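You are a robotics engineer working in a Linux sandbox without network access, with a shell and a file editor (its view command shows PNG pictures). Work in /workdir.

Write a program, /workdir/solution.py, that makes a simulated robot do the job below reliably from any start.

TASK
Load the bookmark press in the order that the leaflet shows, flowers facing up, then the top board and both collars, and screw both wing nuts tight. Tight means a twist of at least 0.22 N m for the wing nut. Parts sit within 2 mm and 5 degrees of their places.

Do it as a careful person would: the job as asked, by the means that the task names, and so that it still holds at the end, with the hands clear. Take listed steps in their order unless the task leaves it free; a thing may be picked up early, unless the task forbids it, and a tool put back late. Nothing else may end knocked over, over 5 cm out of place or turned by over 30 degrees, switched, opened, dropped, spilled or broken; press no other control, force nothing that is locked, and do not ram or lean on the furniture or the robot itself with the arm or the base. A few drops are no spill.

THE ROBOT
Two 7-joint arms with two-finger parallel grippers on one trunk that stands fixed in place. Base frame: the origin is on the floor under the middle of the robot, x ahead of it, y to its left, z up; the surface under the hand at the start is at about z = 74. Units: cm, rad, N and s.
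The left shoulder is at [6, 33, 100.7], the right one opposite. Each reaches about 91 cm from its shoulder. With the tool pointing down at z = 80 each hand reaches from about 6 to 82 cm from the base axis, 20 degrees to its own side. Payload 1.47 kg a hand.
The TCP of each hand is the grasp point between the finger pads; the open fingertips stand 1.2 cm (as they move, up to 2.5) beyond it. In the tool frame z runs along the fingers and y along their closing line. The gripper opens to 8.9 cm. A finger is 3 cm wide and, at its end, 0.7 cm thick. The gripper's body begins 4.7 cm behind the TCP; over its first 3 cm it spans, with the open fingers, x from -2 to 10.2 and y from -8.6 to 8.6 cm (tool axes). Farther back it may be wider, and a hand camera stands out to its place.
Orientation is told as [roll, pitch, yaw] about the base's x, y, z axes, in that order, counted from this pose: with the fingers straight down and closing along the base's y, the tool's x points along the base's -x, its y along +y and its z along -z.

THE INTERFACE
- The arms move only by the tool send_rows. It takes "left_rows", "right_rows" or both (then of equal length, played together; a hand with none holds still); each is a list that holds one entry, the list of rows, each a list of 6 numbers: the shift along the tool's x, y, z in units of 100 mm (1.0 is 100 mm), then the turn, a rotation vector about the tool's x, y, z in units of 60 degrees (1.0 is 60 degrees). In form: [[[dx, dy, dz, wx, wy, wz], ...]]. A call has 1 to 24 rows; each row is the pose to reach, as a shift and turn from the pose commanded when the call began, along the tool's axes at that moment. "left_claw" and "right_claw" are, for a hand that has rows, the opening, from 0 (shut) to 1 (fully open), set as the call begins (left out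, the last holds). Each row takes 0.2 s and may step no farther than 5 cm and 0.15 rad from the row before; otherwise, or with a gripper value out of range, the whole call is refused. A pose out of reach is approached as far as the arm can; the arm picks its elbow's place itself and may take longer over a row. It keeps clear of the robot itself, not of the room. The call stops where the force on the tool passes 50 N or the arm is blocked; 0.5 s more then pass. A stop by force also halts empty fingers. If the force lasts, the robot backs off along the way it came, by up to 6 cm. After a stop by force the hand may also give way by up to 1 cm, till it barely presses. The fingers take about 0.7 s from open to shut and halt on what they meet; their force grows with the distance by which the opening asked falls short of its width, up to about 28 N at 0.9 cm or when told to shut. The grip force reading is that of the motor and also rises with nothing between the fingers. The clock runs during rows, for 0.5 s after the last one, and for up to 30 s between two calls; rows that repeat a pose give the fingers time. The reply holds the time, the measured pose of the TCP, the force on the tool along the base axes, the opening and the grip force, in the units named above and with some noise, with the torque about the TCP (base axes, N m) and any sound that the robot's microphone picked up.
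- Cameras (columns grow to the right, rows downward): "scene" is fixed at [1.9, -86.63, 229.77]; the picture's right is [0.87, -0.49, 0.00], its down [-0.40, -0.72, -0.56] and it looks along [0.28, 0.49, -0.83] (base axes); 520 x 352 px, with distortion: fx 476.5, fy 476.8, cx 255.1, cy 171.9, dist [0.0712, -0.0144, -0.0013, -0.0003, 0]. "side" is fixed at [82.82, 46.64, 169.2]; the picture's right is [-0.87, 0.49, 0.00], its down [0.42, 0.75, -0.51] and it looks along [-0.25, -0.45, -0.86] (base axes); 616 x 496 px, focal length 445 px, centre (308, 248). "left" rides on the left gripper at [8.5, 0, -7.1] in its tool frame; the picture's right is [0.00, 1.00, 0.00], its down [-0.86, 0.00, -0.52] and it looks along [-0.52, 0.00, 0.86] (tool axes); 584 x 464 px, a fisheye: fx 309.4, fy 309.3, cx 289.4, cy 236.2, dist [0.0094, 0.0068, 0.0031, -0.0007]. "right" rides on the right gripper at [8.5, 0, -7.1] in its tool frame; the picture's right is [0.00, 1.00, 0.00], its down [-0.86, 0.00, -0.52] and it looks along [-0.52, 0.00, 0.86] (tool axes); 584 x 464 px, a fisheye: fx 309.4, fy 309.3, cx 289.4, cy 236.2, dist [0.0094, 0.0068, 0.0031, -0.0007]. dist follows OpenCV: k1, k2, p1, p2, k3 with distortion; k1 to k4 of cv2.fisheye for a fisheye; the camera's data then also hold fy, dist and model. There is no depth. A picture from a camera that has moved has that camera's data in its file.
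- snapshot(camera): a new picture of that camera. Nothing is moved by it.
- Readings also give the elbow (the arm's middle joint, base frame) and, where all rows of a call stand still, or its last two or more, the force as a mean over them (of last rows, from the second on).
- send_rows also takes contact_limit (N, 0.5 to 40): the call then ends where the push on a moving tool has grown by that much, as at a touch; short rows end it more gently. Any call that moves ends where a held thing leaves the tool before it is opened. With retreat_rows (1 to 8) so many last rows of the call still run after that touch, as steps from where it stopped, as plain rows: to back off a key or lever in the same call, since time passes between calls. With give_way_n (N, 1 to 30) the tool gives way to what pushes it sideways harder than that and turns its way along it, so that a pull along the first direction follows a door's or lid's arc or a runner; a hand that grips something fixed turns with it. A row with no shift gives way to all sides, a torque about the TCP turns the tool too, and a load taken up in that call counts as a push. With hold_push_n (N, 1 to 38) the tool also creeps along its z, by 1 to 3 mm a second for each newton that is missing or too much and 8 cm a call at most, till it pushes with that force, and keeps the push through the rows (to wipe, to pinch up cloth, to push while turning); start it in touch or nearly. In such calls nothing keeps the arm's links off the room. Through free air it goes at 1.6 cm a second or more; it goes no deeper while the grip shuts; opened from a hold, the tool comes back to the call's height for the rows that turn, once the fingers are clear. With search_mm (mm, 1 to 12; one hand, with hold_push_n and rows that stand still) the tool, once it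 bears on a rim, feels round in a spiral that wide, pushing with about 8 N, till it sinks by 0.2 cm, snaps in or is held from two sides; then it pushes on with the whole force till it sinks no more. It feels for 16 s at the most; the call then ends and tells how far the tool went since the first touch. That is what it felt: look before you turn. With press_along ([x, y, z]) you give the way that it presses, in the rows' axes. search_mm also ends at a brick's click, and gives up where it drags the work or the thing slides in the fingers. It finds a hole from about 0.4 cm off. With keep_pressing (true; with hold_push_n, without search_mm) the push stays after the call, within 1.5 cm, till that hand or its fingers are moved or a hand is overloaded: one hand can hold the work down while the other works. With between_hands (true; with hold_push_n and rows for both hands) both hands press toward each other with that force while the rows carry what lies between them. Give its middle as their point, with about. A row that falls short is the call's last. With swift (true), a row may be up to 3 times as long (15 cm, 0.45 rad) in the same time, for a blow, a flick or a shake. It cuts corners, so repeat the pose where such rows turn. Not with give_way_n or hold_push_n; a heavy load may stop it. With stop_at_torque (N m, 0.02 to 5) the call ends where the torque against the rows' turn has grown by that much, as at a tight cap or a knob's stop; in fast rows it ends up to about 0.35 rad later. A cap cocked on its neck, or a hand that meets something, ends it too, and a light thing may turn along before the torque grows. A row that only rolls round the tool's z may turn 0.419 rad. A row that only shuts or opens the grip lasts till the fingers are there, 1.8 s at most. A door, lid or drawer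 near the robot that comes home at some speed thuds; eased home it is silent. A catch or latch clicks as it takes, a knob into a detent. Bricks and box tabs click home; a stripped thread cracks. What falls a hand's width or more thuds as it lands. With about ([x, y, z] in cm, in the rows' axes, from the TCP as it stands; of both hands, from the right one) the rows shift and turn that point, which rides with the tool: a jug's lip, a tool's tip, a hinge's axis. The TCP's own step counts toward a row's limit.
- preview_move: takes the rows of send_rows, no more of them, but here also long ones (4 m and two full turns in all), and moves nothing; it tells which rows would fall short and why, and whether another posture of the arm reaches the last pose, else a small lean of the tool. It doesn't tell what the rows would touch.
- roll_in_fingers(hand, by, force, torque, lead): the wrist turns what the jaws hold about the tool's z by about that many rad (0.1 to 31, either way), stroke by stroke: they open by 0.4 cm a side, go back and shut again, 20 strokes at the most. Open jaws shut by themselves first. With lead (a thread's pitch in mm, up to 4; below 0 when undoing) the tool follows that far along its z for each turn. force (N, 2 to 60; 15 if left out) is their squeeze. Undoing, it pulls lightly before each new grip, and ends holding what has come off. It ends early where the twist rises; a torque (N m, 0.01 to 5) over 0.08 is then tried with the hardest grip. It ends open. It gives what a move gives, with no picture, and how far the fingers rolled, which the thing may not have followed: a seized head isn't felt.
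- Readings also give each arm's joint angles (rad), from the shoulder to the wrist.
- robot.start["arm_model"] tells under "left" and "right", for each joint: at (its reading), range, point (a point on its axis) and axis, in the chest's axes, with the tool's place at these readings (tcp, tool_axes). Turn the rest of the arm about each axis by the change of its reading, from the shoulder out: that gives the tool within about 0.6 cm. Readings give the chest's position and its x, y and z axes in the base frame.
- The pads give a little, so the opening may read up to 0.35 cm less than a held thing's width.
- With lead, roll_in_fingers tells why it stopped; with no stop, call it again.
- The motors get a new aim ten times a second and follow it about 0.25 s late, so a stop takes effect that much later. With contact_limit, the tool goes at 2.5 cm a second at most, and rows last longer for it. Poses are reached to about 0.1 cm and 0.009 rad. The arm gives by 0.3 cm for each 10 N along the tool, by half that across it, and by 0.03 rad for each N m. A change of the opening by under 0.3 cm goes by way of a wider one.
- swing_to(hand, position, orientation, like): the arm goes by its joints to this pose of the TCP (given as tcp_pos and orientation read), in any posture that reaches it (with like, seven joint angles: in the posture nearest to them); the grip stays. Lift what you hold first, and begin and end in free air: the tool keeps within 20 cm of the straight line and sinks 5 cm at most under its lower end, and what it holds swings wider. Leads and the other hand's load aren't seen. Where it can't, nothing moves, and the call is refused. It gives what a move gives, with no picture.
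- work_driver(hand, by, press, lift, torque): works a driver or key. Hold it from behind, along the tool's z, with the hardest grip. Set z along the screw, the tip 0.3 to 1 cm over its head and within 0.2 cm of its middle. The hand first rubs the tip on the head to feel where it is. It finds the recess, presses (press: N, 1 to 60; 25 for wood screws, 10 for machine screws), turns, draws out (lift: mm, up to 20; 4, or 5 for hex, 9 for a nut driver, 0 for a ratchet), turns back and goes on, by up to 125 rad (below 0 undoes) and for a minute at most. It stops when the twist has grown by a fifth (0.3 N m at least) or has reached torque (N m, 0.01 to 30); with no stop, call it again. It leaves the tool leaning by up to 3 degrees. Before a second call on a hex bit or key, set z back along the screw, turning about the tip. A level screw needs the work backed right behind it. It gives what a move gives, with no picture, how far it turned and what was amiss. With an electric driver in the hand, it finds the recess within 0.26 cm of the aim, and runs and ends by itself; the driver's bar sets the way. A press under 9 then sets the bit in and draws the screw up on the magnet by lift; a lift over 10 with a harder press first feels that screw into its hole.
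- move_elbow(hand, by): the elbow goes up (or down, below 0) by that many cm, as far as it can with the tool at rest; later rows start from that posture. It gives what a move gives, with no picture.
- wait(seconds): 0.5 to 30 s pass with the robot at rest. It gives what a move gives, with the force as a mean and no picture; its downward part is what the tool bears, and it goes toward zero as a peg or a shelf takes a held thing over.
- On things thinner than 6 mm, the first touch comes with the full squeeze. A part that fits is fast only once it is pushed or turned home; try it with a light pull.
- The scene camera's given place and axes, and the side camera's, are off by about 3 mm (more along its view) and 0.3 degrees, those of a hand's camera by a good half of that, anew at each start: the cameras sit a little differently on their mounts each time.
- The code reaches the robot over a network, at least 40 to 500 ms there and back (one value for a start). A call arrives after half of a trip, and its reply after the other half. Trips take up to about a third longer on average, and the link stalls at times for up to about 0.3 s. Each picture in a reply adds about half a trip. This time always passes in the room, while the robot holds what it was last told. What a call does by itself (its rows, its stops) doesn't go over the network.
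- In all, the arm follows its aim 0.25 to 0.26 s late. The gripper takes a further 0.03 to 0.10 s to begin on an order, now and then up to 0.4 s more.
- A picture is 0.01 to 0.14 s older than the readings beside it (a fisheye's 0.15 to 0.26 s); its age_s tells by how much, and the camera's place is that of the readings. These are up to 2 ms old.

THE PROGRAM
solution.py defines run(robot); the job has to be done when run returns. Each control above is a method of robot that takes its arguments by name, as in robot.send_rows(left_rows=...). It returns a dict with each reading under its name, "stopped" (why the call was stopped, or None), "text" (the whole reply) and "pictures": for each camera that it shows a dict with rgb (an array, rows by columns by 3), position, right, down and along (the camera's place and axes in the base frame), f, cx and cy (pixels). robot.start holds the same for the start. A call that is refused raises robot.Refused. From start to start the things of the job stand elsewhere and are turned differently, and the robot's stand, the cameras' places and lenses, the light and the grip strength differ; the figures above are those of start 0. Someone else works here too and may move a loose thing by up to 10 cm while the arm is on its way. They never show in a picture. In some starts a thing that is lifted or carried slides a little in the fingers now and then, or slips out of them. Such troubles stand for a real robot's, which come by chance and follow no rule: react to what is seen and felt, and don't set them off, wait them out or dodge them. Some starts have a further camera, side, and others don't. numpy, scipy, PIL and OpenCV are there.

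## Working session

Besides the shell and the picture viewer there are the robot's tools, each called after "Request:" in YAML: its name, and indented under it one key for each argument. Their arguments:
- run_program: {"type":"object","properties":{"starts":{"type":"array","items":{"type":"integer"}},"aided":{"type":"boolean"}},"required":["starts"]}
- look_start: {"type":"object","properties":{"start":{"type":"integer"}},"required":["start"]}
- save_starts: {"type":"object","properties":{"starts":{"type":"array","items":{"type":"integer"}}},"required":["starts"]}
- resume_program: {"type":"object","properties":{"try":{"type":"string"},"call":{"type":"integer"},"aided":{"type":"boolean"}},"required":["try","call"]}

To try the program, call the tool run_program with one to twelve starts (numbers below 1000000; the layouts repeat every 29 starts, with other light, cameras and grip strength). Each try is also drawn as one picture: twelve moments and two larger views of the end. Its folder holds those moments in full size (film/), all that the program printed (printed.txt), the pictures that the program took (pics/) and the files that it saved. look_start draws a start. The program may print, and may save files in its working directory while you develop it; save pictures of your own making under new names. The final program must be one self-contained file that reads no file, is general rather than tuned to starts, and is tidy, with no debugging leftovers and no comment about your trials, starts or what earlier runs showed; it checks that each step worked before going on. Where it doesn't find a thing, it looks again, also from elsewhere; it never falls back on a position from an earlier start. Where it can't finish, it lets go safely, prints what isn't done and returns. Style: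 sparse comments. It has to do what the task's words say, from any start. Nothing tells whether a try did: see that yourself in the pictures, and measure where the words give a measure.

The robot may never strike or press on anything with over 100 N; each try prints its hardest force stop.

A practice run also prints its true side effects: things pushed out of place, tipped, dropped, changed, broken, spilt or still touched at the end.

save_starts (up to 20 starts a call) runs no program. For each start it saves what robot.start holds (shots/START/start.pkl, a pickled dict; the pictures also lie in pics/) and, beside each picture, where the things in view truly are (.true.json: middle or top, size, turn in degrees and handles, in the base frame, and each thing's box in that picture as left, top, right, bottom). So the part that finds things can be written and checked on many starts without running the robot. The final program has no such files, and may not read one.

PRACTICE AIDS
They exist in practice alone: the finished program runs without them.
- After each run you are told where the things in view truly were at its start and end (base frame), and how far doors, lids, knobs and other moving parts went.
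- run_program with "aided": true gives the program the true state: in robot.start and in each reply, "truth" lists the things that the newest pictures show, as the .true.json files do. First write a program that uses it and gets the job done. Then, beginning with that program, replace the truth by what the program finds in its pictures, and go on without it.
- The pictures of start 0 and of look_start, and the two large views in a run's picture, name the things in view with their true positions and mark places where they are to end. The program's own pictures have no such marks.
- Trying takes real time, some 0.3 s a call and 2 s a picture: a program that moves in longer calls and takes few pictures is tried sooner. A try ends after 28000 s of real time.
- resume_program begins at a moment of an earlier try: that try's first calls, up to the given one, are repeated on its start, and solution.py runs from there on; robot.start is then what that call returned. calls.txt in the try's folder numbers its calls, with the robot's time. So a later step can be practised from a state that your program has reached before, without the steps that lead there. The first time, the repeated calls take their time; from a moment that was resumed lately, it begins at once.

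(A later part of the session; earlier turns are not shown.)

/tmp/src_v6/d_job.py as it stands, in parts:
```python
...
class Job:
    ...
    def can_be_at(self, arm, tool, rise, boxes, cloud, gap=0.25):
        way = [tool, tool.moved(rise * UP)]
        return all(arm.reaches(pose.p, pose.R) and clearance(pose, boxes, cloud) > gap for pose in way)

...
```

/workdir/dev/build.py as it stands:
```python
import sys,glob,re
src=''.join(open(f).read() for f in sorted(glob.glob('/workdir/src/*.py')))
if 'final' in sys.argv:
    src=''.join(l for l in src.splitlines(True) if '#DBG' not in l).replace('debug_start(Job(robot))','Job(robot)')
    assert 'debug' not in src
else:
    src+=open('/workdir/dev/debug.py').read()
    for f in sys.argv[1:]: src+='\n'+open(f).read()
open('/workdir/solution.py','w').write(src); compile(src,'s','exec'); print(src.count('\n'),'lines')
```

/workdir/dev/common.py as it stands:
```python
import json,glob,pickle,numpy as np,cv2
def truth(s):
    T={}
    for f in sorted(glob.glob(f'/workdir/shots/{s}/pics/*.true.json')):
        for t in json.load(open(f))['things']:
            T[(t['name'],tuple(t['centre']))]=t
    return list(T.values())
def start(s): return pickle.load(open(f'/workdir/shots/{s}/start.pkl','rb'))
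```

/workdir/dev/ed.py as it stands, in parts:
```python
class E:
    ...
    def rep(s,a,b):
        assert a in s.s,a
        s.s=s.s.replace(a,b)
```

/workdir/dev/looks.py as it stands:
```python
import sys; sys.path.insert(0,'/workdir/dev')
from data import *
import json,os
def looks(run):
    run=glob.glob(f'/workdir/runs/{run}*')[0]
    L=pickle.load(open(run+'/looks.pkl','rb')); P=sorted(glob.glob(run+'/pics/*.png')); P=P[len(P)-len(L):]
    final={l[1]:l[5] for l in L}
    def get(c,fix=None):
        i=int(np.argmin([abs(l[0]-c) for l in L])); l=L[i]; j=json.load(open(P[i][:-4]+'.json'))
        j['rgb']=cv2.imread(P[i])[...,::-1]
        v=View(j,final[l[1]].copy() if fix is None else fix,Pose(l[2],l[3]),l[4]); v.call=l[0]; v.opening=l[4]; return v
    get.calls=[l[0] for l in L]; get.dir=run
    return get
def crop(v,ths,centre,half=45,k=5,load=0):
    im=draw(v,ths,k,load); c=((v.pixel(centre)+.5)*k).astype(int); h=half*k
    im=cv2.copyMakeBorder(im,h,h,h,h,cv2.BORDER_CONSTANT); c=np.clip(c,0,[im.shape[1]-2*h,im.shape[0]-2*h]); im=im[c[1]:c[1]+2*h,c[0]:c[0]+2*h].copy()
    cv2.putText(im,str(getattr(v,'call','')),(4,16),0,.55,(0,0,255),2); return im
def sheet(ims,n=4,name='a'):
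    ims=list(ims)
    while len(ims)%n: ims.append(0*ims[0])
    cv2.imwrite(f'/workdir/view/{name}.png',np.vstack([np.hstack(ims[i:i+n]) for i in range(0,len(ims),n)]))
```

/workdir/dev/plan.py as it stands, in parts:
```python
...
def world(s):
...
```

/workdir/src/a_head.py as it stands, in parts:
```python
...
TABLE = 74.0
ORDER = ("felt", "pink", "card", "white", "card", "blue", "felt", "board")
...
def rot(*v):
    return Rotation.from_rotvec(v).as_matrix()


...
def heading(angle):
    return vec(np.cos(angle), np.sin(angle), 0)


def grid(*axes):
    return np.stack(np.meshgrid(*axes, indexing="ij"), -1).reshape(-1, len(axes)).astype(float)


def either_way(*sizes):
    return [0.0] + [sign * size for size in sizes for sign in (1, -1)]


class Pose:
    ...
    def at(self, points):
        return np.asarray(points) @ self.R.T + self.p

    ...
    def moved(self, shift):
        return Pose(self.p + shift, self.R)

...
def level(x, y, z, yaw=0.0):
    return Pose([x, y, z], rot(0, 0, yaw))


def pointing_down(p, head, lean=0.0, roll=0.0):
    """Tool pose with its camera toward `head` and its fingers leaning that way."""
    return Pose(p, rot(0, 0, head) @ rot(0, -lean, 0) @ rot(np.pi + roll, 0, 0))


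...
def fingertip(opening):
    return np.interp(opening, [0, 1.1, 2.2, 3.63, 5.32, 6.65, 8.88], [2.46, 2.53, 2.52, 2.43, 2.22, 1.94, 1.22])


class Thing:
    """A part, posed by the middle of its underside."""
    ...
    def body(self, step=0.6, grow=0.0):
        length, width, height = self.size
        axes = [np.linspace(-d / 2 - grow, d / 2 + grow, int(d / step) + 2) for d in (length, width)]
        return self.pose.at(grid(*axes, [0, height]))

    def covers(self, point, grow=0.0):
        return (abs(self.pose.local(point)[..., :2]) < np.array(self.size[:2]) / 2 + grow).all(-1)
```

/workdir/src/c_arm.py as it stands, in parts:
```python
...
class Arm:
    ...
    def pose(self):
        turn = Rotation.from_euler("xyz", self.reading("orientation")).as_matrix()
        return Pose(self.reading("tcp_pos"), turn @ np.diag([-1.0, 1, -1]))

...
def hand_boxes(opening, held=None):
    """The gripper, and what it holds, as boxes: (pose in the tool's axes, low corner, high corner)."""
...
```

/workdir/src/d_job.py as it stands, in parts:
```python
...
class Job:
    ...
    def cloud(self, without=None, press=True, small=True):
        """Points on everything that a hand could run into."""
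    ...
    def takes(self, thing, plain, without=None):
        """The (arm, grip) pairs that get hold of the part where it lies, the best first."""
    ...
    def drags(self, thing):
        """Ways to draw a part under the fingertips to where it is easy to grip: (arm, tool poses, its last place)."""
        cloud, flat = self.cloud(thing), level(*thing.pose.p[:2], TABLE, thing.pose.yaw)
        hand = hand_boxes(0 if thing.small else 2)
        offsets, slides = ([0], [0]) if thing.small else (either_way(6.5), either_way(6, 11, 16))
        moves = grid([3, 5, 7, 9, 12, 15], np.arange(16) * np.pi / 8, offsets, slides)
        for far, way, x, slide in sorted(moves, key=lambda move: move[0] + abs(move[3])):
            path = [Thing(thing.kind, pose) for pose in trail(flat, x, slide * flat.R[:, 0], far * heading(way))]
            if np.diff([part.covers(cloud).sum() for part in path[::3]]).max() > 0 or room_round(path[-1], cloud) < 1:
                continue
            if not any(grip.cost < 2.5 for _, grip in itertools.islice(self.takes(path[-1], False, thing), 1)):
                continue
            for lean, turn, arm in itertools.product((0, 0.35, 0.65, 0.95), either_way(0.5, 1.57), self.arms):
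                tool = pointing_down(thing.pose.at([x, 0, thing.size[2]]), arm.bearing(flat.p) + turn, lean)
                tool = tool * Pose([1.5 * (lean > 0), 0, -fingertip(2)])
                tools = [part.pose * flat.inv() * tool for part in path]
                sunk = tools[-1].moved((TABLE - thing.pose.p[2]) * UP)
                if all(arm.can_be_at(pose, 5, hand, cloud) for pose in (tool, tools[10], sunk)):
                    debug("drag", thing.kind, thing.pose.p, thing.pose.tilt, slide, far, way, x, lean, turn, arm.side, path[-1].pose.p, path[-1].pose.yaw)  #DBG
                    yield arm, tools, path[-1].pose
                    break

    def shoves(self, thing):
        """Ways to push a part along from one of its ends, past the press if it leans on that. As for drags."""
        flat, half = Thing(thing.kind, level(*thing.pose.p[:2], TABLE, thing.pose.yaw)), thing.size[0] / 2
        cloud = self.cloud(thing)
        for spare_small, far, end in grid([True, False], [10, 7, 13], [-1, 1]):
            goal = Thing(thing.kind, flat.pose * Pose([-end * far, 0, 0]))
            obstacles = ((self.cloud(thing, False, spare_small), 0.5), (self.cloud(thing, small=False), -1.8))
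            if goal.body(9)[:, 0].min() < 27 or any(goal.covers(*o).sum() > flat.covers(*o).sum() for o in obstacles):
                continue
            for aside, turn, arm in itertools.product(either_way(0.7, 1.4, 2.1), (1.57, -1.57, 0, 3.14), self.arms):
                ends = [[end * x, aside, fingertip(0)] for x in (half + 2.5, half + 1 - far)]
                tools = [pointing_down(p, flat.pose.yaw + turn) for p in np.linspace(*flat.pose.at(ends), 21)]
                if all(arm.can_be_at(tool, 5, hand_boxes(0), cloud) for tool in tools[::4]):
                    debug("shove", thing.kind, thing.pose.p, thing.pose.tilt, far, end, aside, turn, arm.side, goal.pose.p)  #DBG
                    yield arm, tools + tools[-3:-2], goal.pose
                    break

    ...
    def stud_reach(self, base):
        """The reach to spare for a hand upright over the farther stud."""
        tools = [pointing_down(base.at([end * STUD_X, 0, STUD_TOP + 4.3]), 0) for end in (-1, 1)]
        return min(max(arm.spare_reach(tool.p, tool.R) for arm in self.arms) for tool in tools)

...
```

View /workdir/view/a.png

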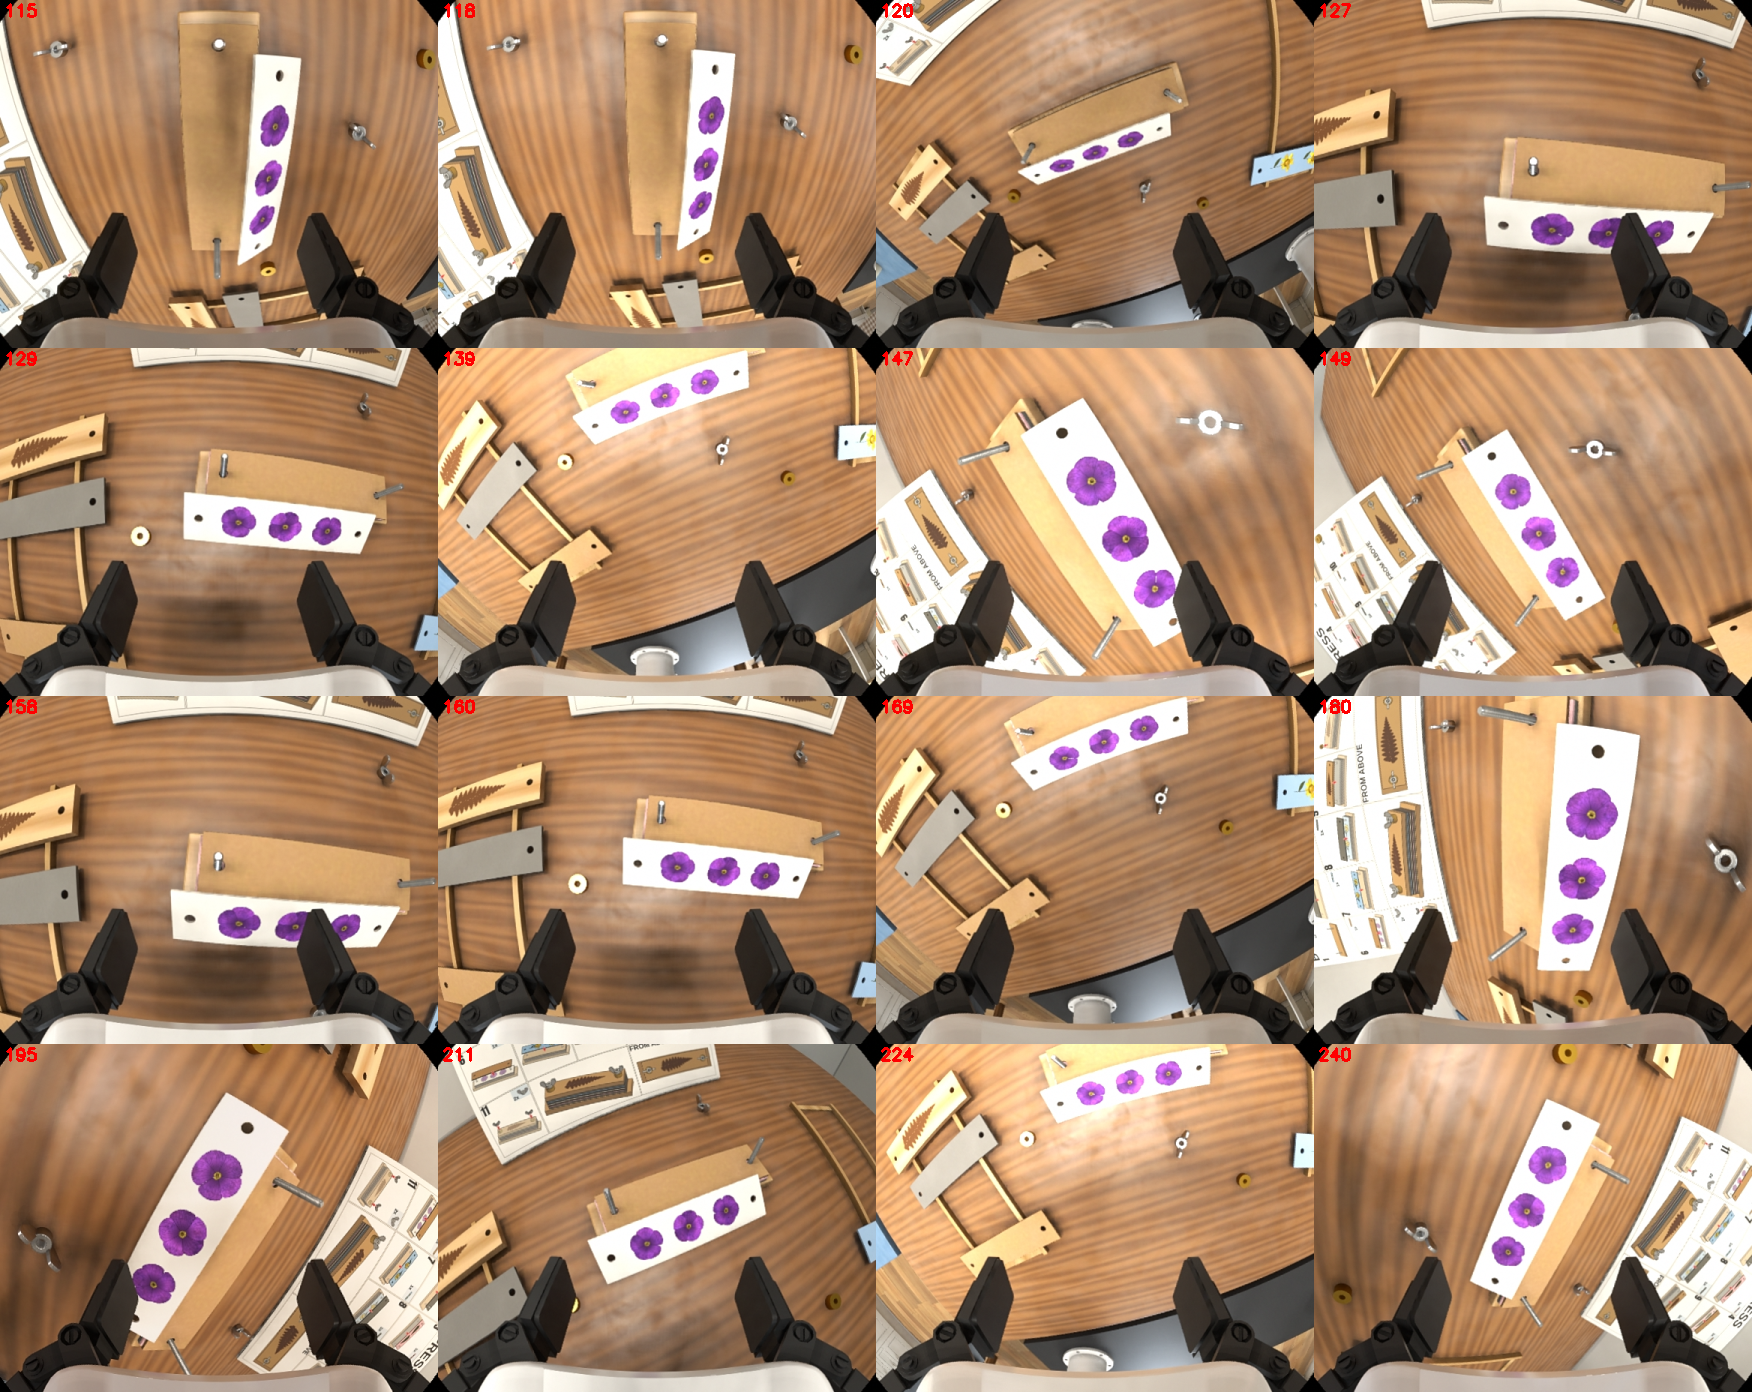

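```bash
cd /workdir; cat dev/data.py | head -60; cat dev/x_lean.py; cat > /tmp/t1.py <<'E'
import sys; sys.path.insert(0,'/workdir/dev')
from plan import *
job=world(404%29)
for t in job.loose: print(t.kind,t.pose.p.round(1),np.degrees(t.pose.yaw).round())
print(job.base.pose.p, job.leaflet and job.leaflet.p)
job.layers=['felt','pink','card']
job.loose=[t for t in job.loose if not (t.pose.p[1]<-20 and t.kind!='blue') and t.kind!='white']
w=Thing('white',level(56.55,3.7,75.5,np.radians(-97))*Pose([0,0,0],rot(0.6,0,0)),1)
print(w.body(30).round(2))
job.loose.append(w)
t0=time.time(); print([(a.side,g.p) for a,_,g in job.shoves(w)],time.time()-t0)
E
python dev/build.py; python /tmp/t1.py
```

```text
import sys,pickle,numpy as np,cv2,glob,importlib.util,types
sys.path.insert(0,'/workdir/dev')
S=types.ModuleType('S'); exec(compile(''.join(open(f).read() for f in sorted(glob.glob('/workdir/src/*.py'))),'src','exec'),S.__dict__)
globals().update({k:v for k,v in S.__dict__.items() if not k.startswith('__')})
np.set_printoptions(precision=2,suppress=True,linewidth=170)
NAMES={'press base':'base','felt pad':'felt','pink blotter':'pink','white blotter':'white','blue blotter':'blue','corrugated card':'card','top board':'board','brass collar':'collar','wing nut':'nut'}
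def tool(r,h): return Pose(r[h+'_tcp_pos'],Rotation.from_euler('xyz',r[h+'_orientation']).as_matrix()@np.diag([-1.,1,-1]))
def things(tr):
    out=[]
    for t in tr:
        if t['name'] in NAMES:
            k=NAMES[t['name']]; z=t['foot_top_z'][0]
            if k=='board': z=t['centre'][2]-.6
            th=Thing(k,level(*t['centre'][:2],z,np.radians(t['yaw']))); th.t=t; out.append(th)
    return out
def load(s,run='006'):
    D=pickle.load(open(glob.glob(f'/workdir/runs/{run}_start{s}/D.pkl')[0],'rb')); fix={'left':np.zeros(6),'right':np.zeros(6)}; V=[]
    for d in D:
        v=View(d['pic'],fix[d['h']],tool(d['r'],d['h']),d['r'][d['h']+'_opening']); v.tag=d['tag']; v.h=d['h']; v.truth=things(d['truth']); V.append(v)
    return V,fix
def draw(v,ths,k=2,load=0):
    im=cv2.resize(v.rgb[...,::-1].astype(np.uint8),None,fx=k,fy=k,interpolation=cv2.INTER_CUBIC)
    cs,_=cv2.findContours(cv2.resize(v.free,None,fx=k,fy=k,interpolation=cv2.INTER_NEAREST),cv2.RETR_LIST,cv2.CHAIN_APPROX_SIMPLE); cv2.drawContours(im,cs,-1,(255,128,0),1)
    for t in ths:
        P,e,_,_=match_edges(v,t,3)
        for u,x in zip(v.pixel(P),e): cv2.circle(im,tuple(int(a) for a in ((u+.5)*k-.5)*8),8,(0,255,0) if abs(x)<1.1 else (0,0,255),-1,cv2.LINE_AA,3)
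    return im
def loadcal(s):
    V,fix=load(s); f,T=pickle.load(open(f'/tmp/cal{s}.pkl','rb'))
    for h in fix: fix[h][:]=f[h]
    return V,[Thing(k,Pose(p,R)) for k,p,R in T]
S.debug=lambda *a:None
_RNG = {}
def _start_no():
    import re
    m = re.search(r'start(\d+)', os.getcwd())
    return int(m.group(1)) if m else 1
_fetch = Job.fetch
def fetch(self, kind):
    if kind == 'collar': raise Trouble('test ends')
    arm = _fetch(self, kind); key = len(self.layers); n = _start_no()
    rng = _RNG.setdefault('rng', np.random.default_rng(n))
    if key not in _RNG:
        _RNG[key] = 1
        if rng.random() < 0.6:
            goal = self.seat_for(arm, kind, arm.held.pose).raised_to(TIP_Z + 0.9) * arm.held.pose.inv()
            way = [arm.aim]
            for c in self.route(arm, goal): way += arm.steps(way[-1], c, 2.0)
            far = rng.uniform(2.5, 8.5)
            k = next((i for i, w in enumerate(way) if i > 1 and norm((w.p - goal.p)[:2]) < far + 1), len(way) - 1)
            arm.play(way[1:k + 1]); where = (arm.pose * arm.held.pose)
            debug('INJECT', kind, where.p, 'base', self.base.pose.local(where.p), 'yaw', wrap(where.yaw - self.base.pose.yaw, np.pi))
            arm.held = None
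            arm.play((way[k + 1:] + way[-1:] * 3)[:2], opening=8.8); arm.set_jaws(0)
            raise Lost(arm.pose.p)
    return arm
Job.fetch = fetch
1836 lines
felt [58.6 33.2 75.2] -85.0
pink [ 46.1 -29.1  75.2] -106.0
card [42.3 31.6 75.2] -85.0
white [50.5 32.4 75.2] -85.0
card [ 53.9 -31.4  75.2] -106.0
blue [ 38.2 -26.8  75.2] -106.0
felt [ 61.8 -33.6  75.2] -106.0
board [66.8 34.  75.2] -85.0
collar [39.1 -7.2 74. ] 129.0
collar [55.7 18.9 74. ] 167.0
nut [47.2  0.5 74. ] 141.0
nut [ 73.  -10.3  74. ] 173.0
[60.5  1.3 74. ] None
[[55.68 14.18 74.03]
 [55.51 14.21 74.28]
 [59.94 13.66 76.97]
 [59.77 13.68 77.22]
 [53.16 -6.26 74.03]
 [53.   -6.24 74.28]
 [57.42 -6.78 76.97]
 [57.26 -6.76 77.22]]
[] 1.6816434860229492
```

```bash
cd /workdir; cat > dev/cover.py <<'E'
import sys; sys.path.insert(0,'/workdir/dev')
from plan import *
def cases(n=3):
  for s in range(29):
    rng=np.random.default_rng(s)
    for k in range(n):
        job=world(s); stage=int(rng.integers(0,8))
        if job.stud_reach(job.base.pose)<1.2: 
            b=job.base.pose
            for d in range(1,10):
                job.base.pose=b.moved(-d*heading(np.arctan2(b.p[1]-np.sign(b.p[1])*33,b.p[0]-6)))
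                if job.stud_reach(job.base.pose)>2: break
        for kind in ORDER[:stage+1]:
            ps=[t for t in job.loose if t.kind==kind]
            if ps: job.loose.remove(ps[int(rng.integers(len(ps)))])
        job.layers=list(ORDER[:stage]); kind=ORDER[stage]; h=job.top-74
        for _ in range(20):
            side=rng.choice([-1,1]); tilt=np.arcsin(min(h/5.2*rng.uniform(1,1.25),.85)); 
            foot=2.6+h/np.tan(tilt)
            pose=job.base.pose*level(0,0,0,np.pi*(side<0))*Pose([rng.uniform(-5,5),-foot,0],rot(tilt,0,0))*Pose([0,2.6,0])
            w=Thing(kind,pose,1)
            if not Thing(kind,level(*pose.p[:2],74,pose.yaw)).covers(job.cloud(press=False)).any(): break
        else: continue
        job.loose.append(w); yield s,stage,job,w
if __name__=='__main__':
    tot=ok=0
    for s,stage,job,w in cases():
        t0=time.time(); sh=next(job.shoves(w),None); g=next(job.takes(w,False),None)
        tot+=1; ok+=bool(sh)
        if not sh: print(s,stage,w.pose.p,'%.0f'%np.degrees(w.pose.yaw),'tilt %.2f'%w.pose.tilt,'grip',g and round(g[1].cost,1),'%.1fs'%(time.time()-t0),flush=True)
    print(ok,tot)
E
time python dev/cover.py
```

```text
2 2 [60.93  2.92 75.26] -107 tilt 0.50 grip 5.7 5.2s
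2 4 [61.26  1.83 75.77] -107 tilt 0.75 grip 7.7 2.9s
3 0 [32.87 13.15 74.9 ] -18 tilt 0.35 grip 4.2 3.2s
6 3 [36.58 13.33 75.53] -147 tilt 0.63 grip None 2.0s
9 5 [63.97 14.32 76.13] 116 tilt 0.96 grip None 0.4s
17 5 [65.73 10.33 75.99] 137 tilt 0.87 grip None 2.2s
22 7 [71.37  3.74 76.21] 86 tilt 1.02 grip None 1.5s
25 4 [62.88 -3.3  75.63] 85 tilt 0.68 grip None 1.8s
27 0 [55.83  3.65 74.82] -97 tilt 0.32 grip None 7.6s
27 2 [56.01  4.88 75.2 ] -97 tilt 0.48 grip 6.6 3.7s
28 1 [58.94 -2.28 75.28] -71 tilt 0.51 grip 4.9 2.1s
76 87
real	2m28.625s
user	2m27.524s
sys	0m0.750s
```

```bash
cd /workdir; cat > /tmp/e.py <<'E'
import sys; sys.path.insert(0,'/workdir/dev')
from ed import E
with E('src/d_job.py') as e:
    e.rep('''            for aside, turn, arm in itertools.product(either_way(0.7, 1.4, 2.1), (1.57, -1.57, 0, 3.14), self.arms):
                ends = [[end * x, aside, fingertip(0)] for x in (half + 2.5, half + 1 - far)]
                tools = [pointing_down(p, flat.pose.yaw + turn) for p in np.linspace(*flat.pose.at(ends), 21)]
                if all(arm.can_be_at(tool, 5, hand_boxes(0), cloud) for tool in tools[::4]):
''','''            for (lean, aside, turn), arm in itertools.product(postures, self.arms):
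                start = flat.pose.at([end * (half + 2.5), aside, 1.5 * np.sin(lean)])
                tool = pointing_down(start, flat.pose.yaw + turn, lean) * Pose([0, 0, -fingertip(0)])
                tools = [tool.moved(-end * x * flat.pose.R[:, 0]) for x in np.linspace(0, far + 1.5, 21)]
                if all(arm.can_be_at(tool, 5, hand, cloud) for tool in tools[::4]):
''')
    e.rep('''        cloud = self.cloud(thing)
        for spare_small''','''        cloud, hand = self.cloud(thing), hand_boxes(0)
        postures = grid([0, 0.35, 0.65], either_way(0.7, 1.4, 2.1), either_way(1.57, 0.8, 2.35, 3.14)[1:] + [0])
        for spare_small''')
    e.rep('far, end, aside, turn, arm.side, goal.pose.p)','far, end, lean, aside, turn, arm.side, goal.pose.p)')
E
python /tmp/e.py; python /tmp/t1.py | tail -1; time python dev/cover.py
```

```text
[('left', array([55.33, -6.23, 74.  ])), ('left', array([55.7 , -3.25, 74.  ])), ('left', array([54.97, -9.2 , 74.  ])), ('left', array([55.33, -6.23, 74.  ])), ('left', array([55.7 , -3.25, 74.  ])), ('right', array([57.4 , 10.65, 74.  ])), ('left', array([54.97, -9.2 , 74.  ]))] 8.675705909729004
2 2 [60.93  2.92 75.26] -107 tilt 0.50 grip 5.7 16.4s
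6 3 [36.58 13.33 75.53] -147 tilt 0.63 grip None 2.3s
9 5 [63.97 14.32 76.13] 116 tilt 0.96 grip None 2.1s
17 5 [65.73 10.33 75.99] 137 tilt 0.87 grip None 6.6s
83 87
real	2m51.876s
user	2m51.434s
sys	0m0.601s
```

```bash
cd /workdir; cat > dev/top.py <<'E'
from plan import *
def top(job,w,extra=(),k=9):
    im=np.full((80*k,110*k,3),255,np.uint8)[:60*k,:70*k]; c=job.base.pose.p
    px=lambda P:np.int32(np.c_[35-(P[:,1]-c[1]),30-(P[:,0]-c[0])]*k)
    for u in px(job.cloud(w)): cv2.circle(im,tuple(map(int,u)),1,(90,90,90),-1)
    for u in px(w.body()): cv2.circle(im,tuple(map(int,u)),1,(0,0,255),-1)
    for t in extra:
        for u in px(t.body()): cv2.circle(im,tuple(map(int,u)),1,(0,160,0),-1)
    return im
E
cat > /tmp/t2.py <<'E'
import sys; sys.path.insert(0,'/workdir/dev')
from cover import *
from top import top
from looks import sheet
ims=[]
for s,stage,job,w in cases():
    if (s,stage) in ((2,2),(6,3),(9,5),(17,5)):
        ims.append(top(job,w)); cv2.putText(ims[-1],f'{s} {stage}',(5,20),0,.7,(255,0,0),2)
        thing=w; self=job
        flat=Thing(thing.kind, level(*thing.pose.p[:2], TABLE, thing.pose.yaw))
        for spare_small, far, end in grid([True, False], [10, 7, 13], [-1, 1]):
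            goal = Thing(thing.kind, flat.pose * Pose([-end * far, 0, 0]))
            obstacles = ((self.cloud(thing, False, spare_small), 0.5), (self.cloud(thing, small=False), -1.8))
            print(s,stage,spare_small,far,end,goal.body(9)[:, 0].min().round(),[(goal.covers(*o).sum(),flat.covers(*o).sum()) for o in obstacles]) if not spare_small else 0
sheet(ims,2,'a')
E
python /tmp/t2.py | sed 's/np.int64//g'
```

```text
2 2 0.0 10.0 -1.0 53.0 [((0), (0)), ((0), (0))]
2 2 0.0 10.0 1.0 58.0 [((314), (0)), ((74), (0))]
2 2 0.0 7.0 -1.0 53.0 [((0), (0)), ((0), (0))]
2 2 0.0 7.0 1.0 57.0 [((234), (0)), ((42), (0))]
2 2 0.0 13.0 -1.0 52.0 [((0), (0)), ((0), (0))]
2 2 0.0 13.0 1.0 59.0 [((380), (0)), ((100), (0))]
6 3 0.0 10.0 -1.0 18.0 [((0), (0)), ((0), (0))]
6 3 0.0 10.0 1.0 35.0 [((2), (0)), ((0), (0))]
6 3 0.0 7.0 -1.0 21.0 [((0), (0)), ((0), (0))]
6 3 0.0 7.0 1.0 32.0 [((2), (0)), ((0), (0))]
6 3 0.0 13.0 -1.0 16.0 [((0), (0)), ((0), (0))]
6 3 0.0 13.0 1.0 37.0 [((4), (0)), ((0), (0))]
6 3 0.0 10.0 -1.0 37.0 [((0), (0)), ((0), (0))]
6 3 0.0 10.0 1.0 20.0 [((0), (0)), ((0), (0))]
6 3 0.0 7.0 -1.0 34.0 [((0), (0)), ((0), (0))]
6 3 0.0 7.0 1.0 23.0 [((0), (0)), ((0), (0))]
6 3 0.0 13.0 -1.0 40.0 [((0), (0)), ((0), (0))]
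6 3 0.0 13.0 1.0 18.0 [((0), (0)), ((0), (0))]
9 5 0.0 10.0 -1.0 53.0 [((264), (0)), ((83), (54))]
9 5 0.0 10.0 1.0 62.0 [((0), (0)), ((50), (54))]
9 5 0.0 7.0 -1.0 54.0 [((160), (0)), ((58), (54))]
9 5 0.0 7.0 1.0 60.0 [((0), (0)), ((58), (54))]
9 5 0.0 13.0 -1.0 51.0 [((324), (0)), ((101), (54))]
9 5 0.0 13.0 1.0 63.0 [((0), (0)), ((38), (54))]
17 5 0.0 10.0 -1.0 49.0 [((123), (0)), ((26), (0))]
17 5 0.0 10.0 1.0 64.0 [((0), (0)), ((0), (0))]
17 5 0.0 7.0 -1.0 51.0 [((106), (0)), ((12), (0))]
17 5 0.0 7.0 1.0 62.0 [((0), (0)), ((0), (0))]
17 5 0.0 13.0 -1.0 47.0 [((135), (0)), ((28), (0))]
17 5 0.0 13.0 1.0 66.0 [((0), (0)), ((0), (0))]
```

View /workdir/view/a.png

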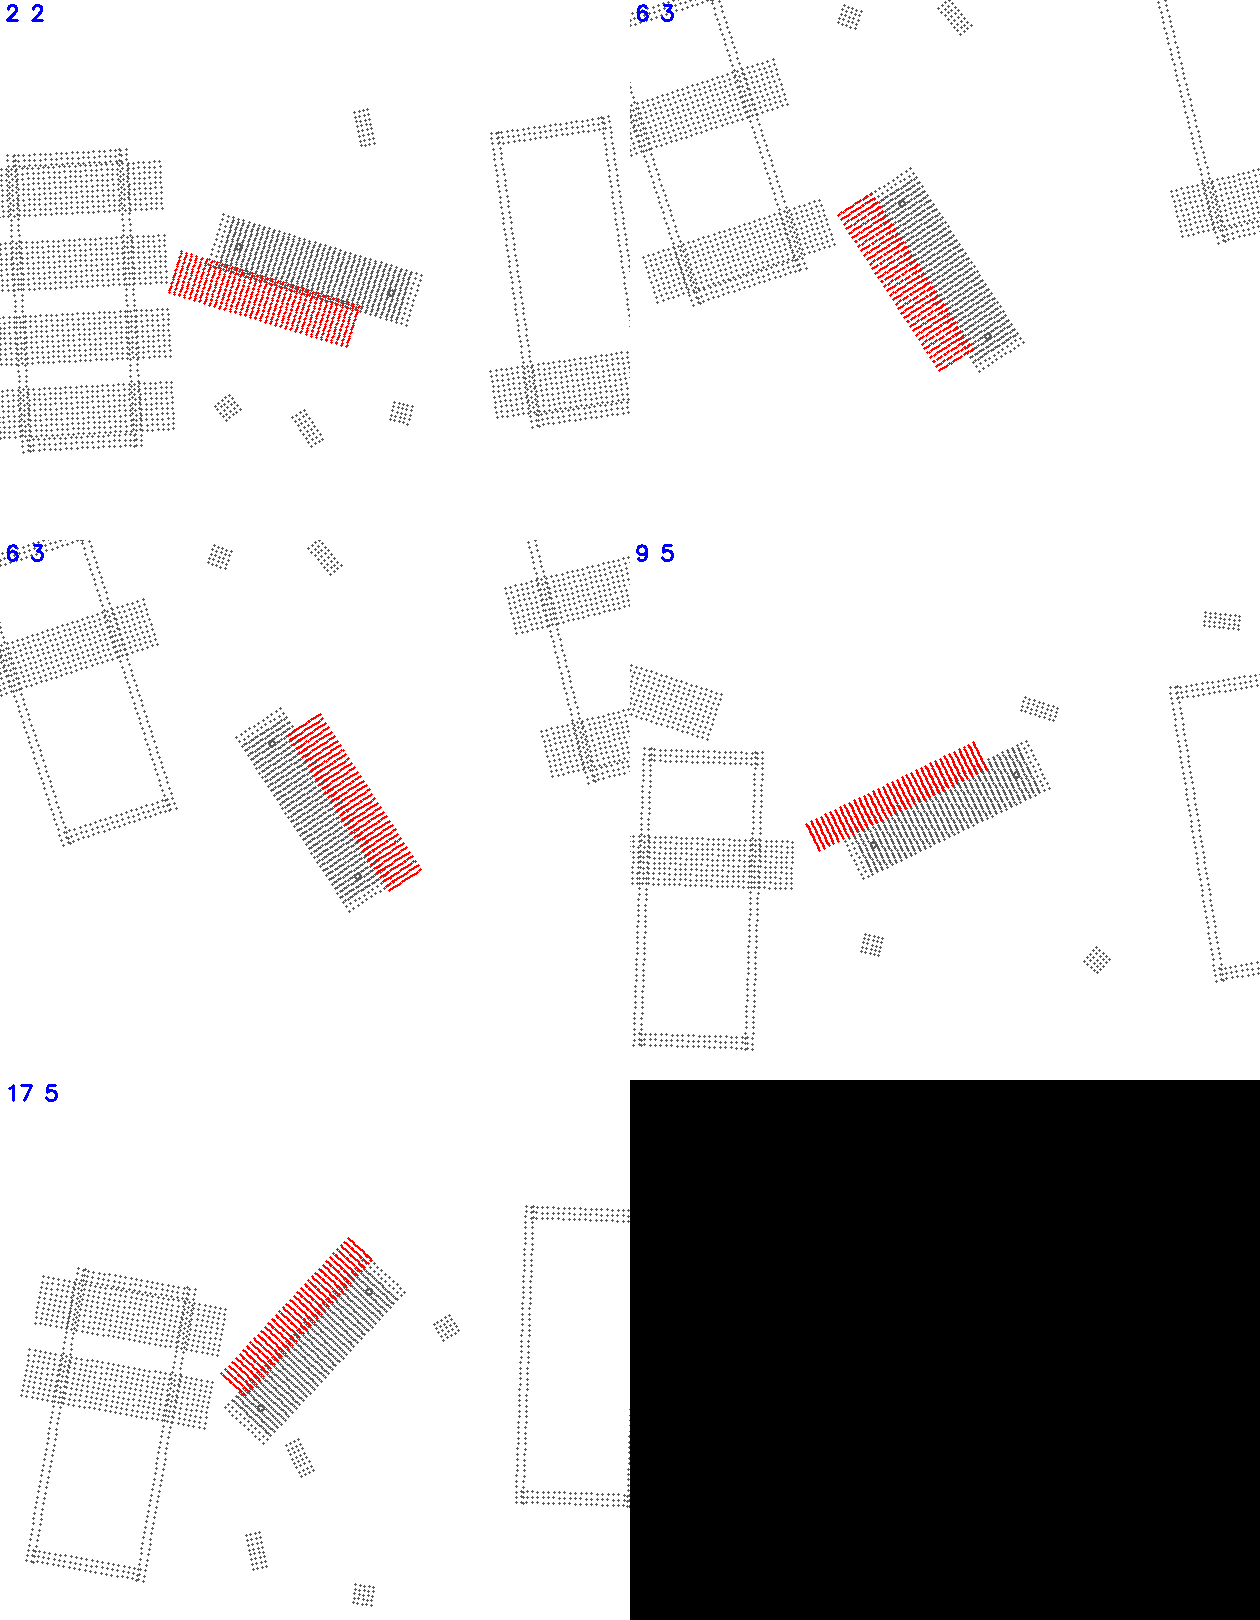

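```bash
cd /workdir; cat > /tmp/e.py <<'E'
import sys; sys.path.insert(0,'/workdir/dev')
from ed import E
with E('src/d_job.py') as e:
    e.rep('''        offsets, slides = ([0], [0]) if thing.small else (either_way(6.5), either_way(6, 11, 16))
''','''        offsets, slides = ([0], [0]) if thing.small else (either_way(6.5), either_way(6, 11, 16))
        if thing.pose.tilt > 0.3:  # down a slope the fingertips would only slip
            slides = slides[1:]
''')
E
python /tmp/e.py; cat > /tmp/t2.py <<'E'
import sys; sys.path.insert(0,'/workdir/dev')
from cover import *
S.debug=lambda *a:print(*a)
for s,stage,job,w in cases():
    if (s,stage) in ((2,2),(6,3),(9,5),(17,5)):
        t0=time.time(); print(s,stage); list(itertools.islice(job.drags(w),2)); print(time.time()-t0)
E
python /tmp/t2.py
```

```text
2 2
6.025261640548706
6 3
drag white [36.58 13.33 75.53] 0.6287616268685376 11.0 7.0 1.1780972450961724 0.0 0.35 0.5 right [30.04 13.81 74.  ] -2.5656340004316647
drag white [36.58 13.33 75.53] 0.6287616268685376 11.0 7.0 1.5707963267948966 0.0 0.35 0.5 right [27.36 14.34 74.  ] -2.5656340004316647
3.840207815170288
6 3
drag white [38.67  4.69 75.64] 0.6805697110514018 -6.0 3.0 4.71238898038469 0.0 0.35 0.0 left [33.64 -1.58 74.  ] 0.5759586531581288
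drag white [38.67  4.69 75.64] 0.6805697110514018 -6.0 3.0 5.105088062083414 0.0 0.35 0.0 left [34.79 -1.35 74.  ] 0.5759586531581288
0.8558249473571777
9 5
drag blue [63.97 14.32 76.13] 0.9576728783800927 6.0 7.0 5.890486225480862 0.0 0.35 0.5 left [67.81 17.04 74.  ] 2.0245819323134224
drag blue [63.97 14.32 76.13] 0.9576728783800927 6.0 9.0 5.890486225480862 0.0 0.35 0.5 left [69.66 16.27 74.  ] 2.0245819323134224
3.593761444091797
17 5
drag blue [65.73 10.33 75.99] 0.8740405880406417 -6.0 3.0 0.39269908169872414 0.0 0.35 0.0 right [72.89  7.38 74.  ] 2.3911010752322315
drag blue [65.73 10.33 75.99] 0.8740405880406417 -6.0 7.0 0.0 6.5 0.35 1.57 left [75.43  4.94 74.  ] 2.062101740343002
1.8086540699005127
```

```bash
cd /workdir; grep -a "TRUTH\|INJECT\|GOT\|LOST" runs/022_start356/log.txt | cut -c1-150 | head -50; cat dev/debug.py | head -40
```

```text
[4] TRUTH [('lar', [60.5, -9.3, 74.5], -161), ('lar', [50.1, -14.5, 74.5], -33), ('nut', [68.4, -1.3, 75.0], 23), ('nut', [54.9, -1.3, 75.0], 141)]
[33] TRUTH [('nut', [68.4, -1.3, 75.0], 23)]
[38] TRUTH [('nut', [68.3, -1.1, 75.1], 23)]
[39] GOT nut 0
[42] INJECT nut [ 38. -20.  74.] h 10.012 v 1.214
[44] TRUTH [('nut', [42.0, -23.0, 75.0], -16)]
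[46] TRUTH [('nut', [48.2, -18.0, 75.0], -18)]
[46] LOST nut [ 41.965 -22.986  73.999]
[55] TRUTH [('nut', [48.0, -17.9, 75.1], -7)]
[64] TRUTH [('nut', [47.1, -18.0, 75.0], -11)]
[71] TRUTH [('nut', [47.0, -18.0, 75.1], -11)]
[80] TRUTH [('nut', [47.1, -17.9, 75.0], 0)]
[86] GOT nut 1
[89] INJECT nut [ 40. -18.  74.] h 10.770 v 2.270
[91] TRUTH [('nut', [41.2, -19.0, 74.7], 154)]
[108] TRUTH [('nut', [41.1, -21.0, 75.0], 175)]
[115] TRUTH [('nut', [41.1, -21.0, 75.1], 175)]
[116] GOT nut 2
[119] INJECT nut [ 40. -18.  74.] h 9.970 v 0.588
[121] TRUTH [('nut', [35.5, -16.2, 75.0], -111)]
[128] TRUTH [('nut', [35.5, -16.2, 75.1], -111)]
[129] GOT nut 3
[132] INJECT nut [ 38. -20.  74.] h 6.259 v 0.381
[134] TRUTH [('nut', [43.1, -21.8, 74.6], 124)]
[152] TRUTH [('nut', [42.4, -19.0, 74.7], 138)]
[152] LOST nut [ 44. -18.  74.]
[173] TRUTH [('nut', [43.8, -18.0, 75.0], 138)]
[180] TRUTH [('nut', [43.7, -18.0, 75.1], 138)]
[181] GOT nut 4
[189] TRUTH [('lar', [60.5, -9.3, 74.5], -161)]
[194] TRUTH [('lar', [60.5, -9.3, 74.5], -159)]
[195] GOT collar 0
[198] INJECT collar [38.  8. 74.] h 11.366 v 1.550
[200] TRUTH [('lar', [33.7, 6.2, 74.5], -71)]
[207] TRUTH [('lar', [33.8, 6.2, 74.5], -68)]
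[208] GOT collar 1
[211] INJECT collar [38.  6. 74.] h 10.298 v 2.505
[213] TRUTH [('lar', [41.2, 6.3, 74.5], -36)]
[220] TRUTH [('lar', [41.2, 6.2, 74.5], -36)]
[221] GOT collar 2
[224] INJECT collar [38.  6. 74.] h 6.011 v 2.199
[226] TRUTH [('lar', [37.0, 1.9, 74.5], -17)]
[233] TRUTH [('lar', [37.0, 1.9, 74.5], -7)]
[234] GOT collar 3
[242] TRUTH [('nut', [54.9, -1.3, 75.0], 141)]
[247] TRUTH [('nut', [54.9, -1.3, 75.1], 141)]
[248] GOT nut 0
[251] INJECT nut [58. -4. 74.] h 9.717 v 1.448
[254] TRUTH [('nut', [53.9, -1.9, 75.0], 81)]
[261] TRUTH [('nut', [53.8, -1.9, 75.1], 81)]


import pickle, os, traceback
np.set_printoptions(precision=3, suppress=True, linewidth=200)
_D = dict(calls=0, looks=[], f=None, job=None)
def debug(*a):
    if _D['f'] is None: _D['f'] = open('log.txt', 'w')
    def s(x):
        if isinstance(x, (float, np.floating)): return '%.3f' % x
        if isinstance(x, dict): return '{' + ' '.join('%s:%s' % (k, s(v)) for k, v in x.items()) + '}'
        return str(x).replace('\n', '')
    print('[%d]' % _D['calls'], *map(s, a), file=_D['f'], flush=True)
def debug_move(arm, poses, o):
    r = arm.reply
    debug(' mv', arm.side[0], len(poses), arm.pose.p.round(2), 'err', (arm.pose.p - poses[-1].p).round(2), 'op %.2f' % arm.opening, 'F', arm.reading('ft_force'), 'Tz %.2f' % arm.reading('wrist_torque')[2], 'sag %.2f' % arm.elbow_sag, 'J7 %.2f' % arm.reading('joint angles')[6], {k: v for k, v in o.items()} or '', (r['stopped'] or '')[:90])
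def debug_look(arm):
    _D['looks'].append((_D['calls'], arm.side, arm.pose.p, arm.pose.R, arm.opening, arm.fix.copy()))
    pickle.dump(_D['looks'], open('looks.pkl', 'wb'))
def debug_draw(v, t, name, load=0):
    P, e, _, _ = match_edges(v, t, 3); k = 2
    im = cv2.resize(v.rgb[..., ::-1].astype(np.uint8), None, fx=k, fy=k, interpolation=cv2.INTER_CUBIC)
    for u, x in zip(v.pixel(P), e): cv2.circle(im, tuple(int(a) for a in ((u + .5) * k - .5) * 8), 8, (0, 255, 0) if abs(x) < 1.1 else (0, 0, 255), -1, cv2.LINE_AA, 3)
    cv2.imwrite('d%03d_%s.jpg' % (_D['calls'], name), im)
def debug_held(arm, view, best):
    h = arm.held.pose
    debug('held', arm.held.kind, 'q', best[0], h.p, 'rv', rotvec(h.R @ rot(np.pi, 0, 0) @ rot(0, 0, np.pi * (h.R[0, 0] < 0))), best[1] and support(view, best[1]))
    if best[1] and best[0] < .75: debug_draw(view, best[1], 'held')
def debug_seen(view, thing, seen):
    debug('seen', thing.kind, *((seen.pose.p, seen.pose.p - thing.pose.p, 'dyaw', wrap(seen.pose.yaw - thing.pose.yaw, np.pi), 'tilt', seen.pose.tilt, support(view, seen)) if seen else ('NOT',)))
    if not seen: debug_draw(view, thing, 'unseen')
def debug_world(job):
    for t in job.loose + job.rests + [job.base]: debug(' thing', t.kind, t.pose.p, 'yaw %.0f tilt %.1f' % (np.degrees(t.pose.yaw), np.degrees(t.pose.tilt)), t.score)
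    debug('leaflet', job.leaflet and job.leaflet.p, 'fix', [a.fix for a in job.arms])
def debug_lid(job, view):
    lid = refine([view], job.lid(), FLAT, (12, 9, 7, 5, 4, 3, 2, 2)); debug('  lidyaw', np.degrees(lid.pose.yaw), lid.pose.p, support(view, lid))
class _Count:
    def __init__(s, r): s._r = r
    def __getattr__(s, k):
        a = getattr(s._r, k)
        if k in ('start', 'Refused'): return a
```

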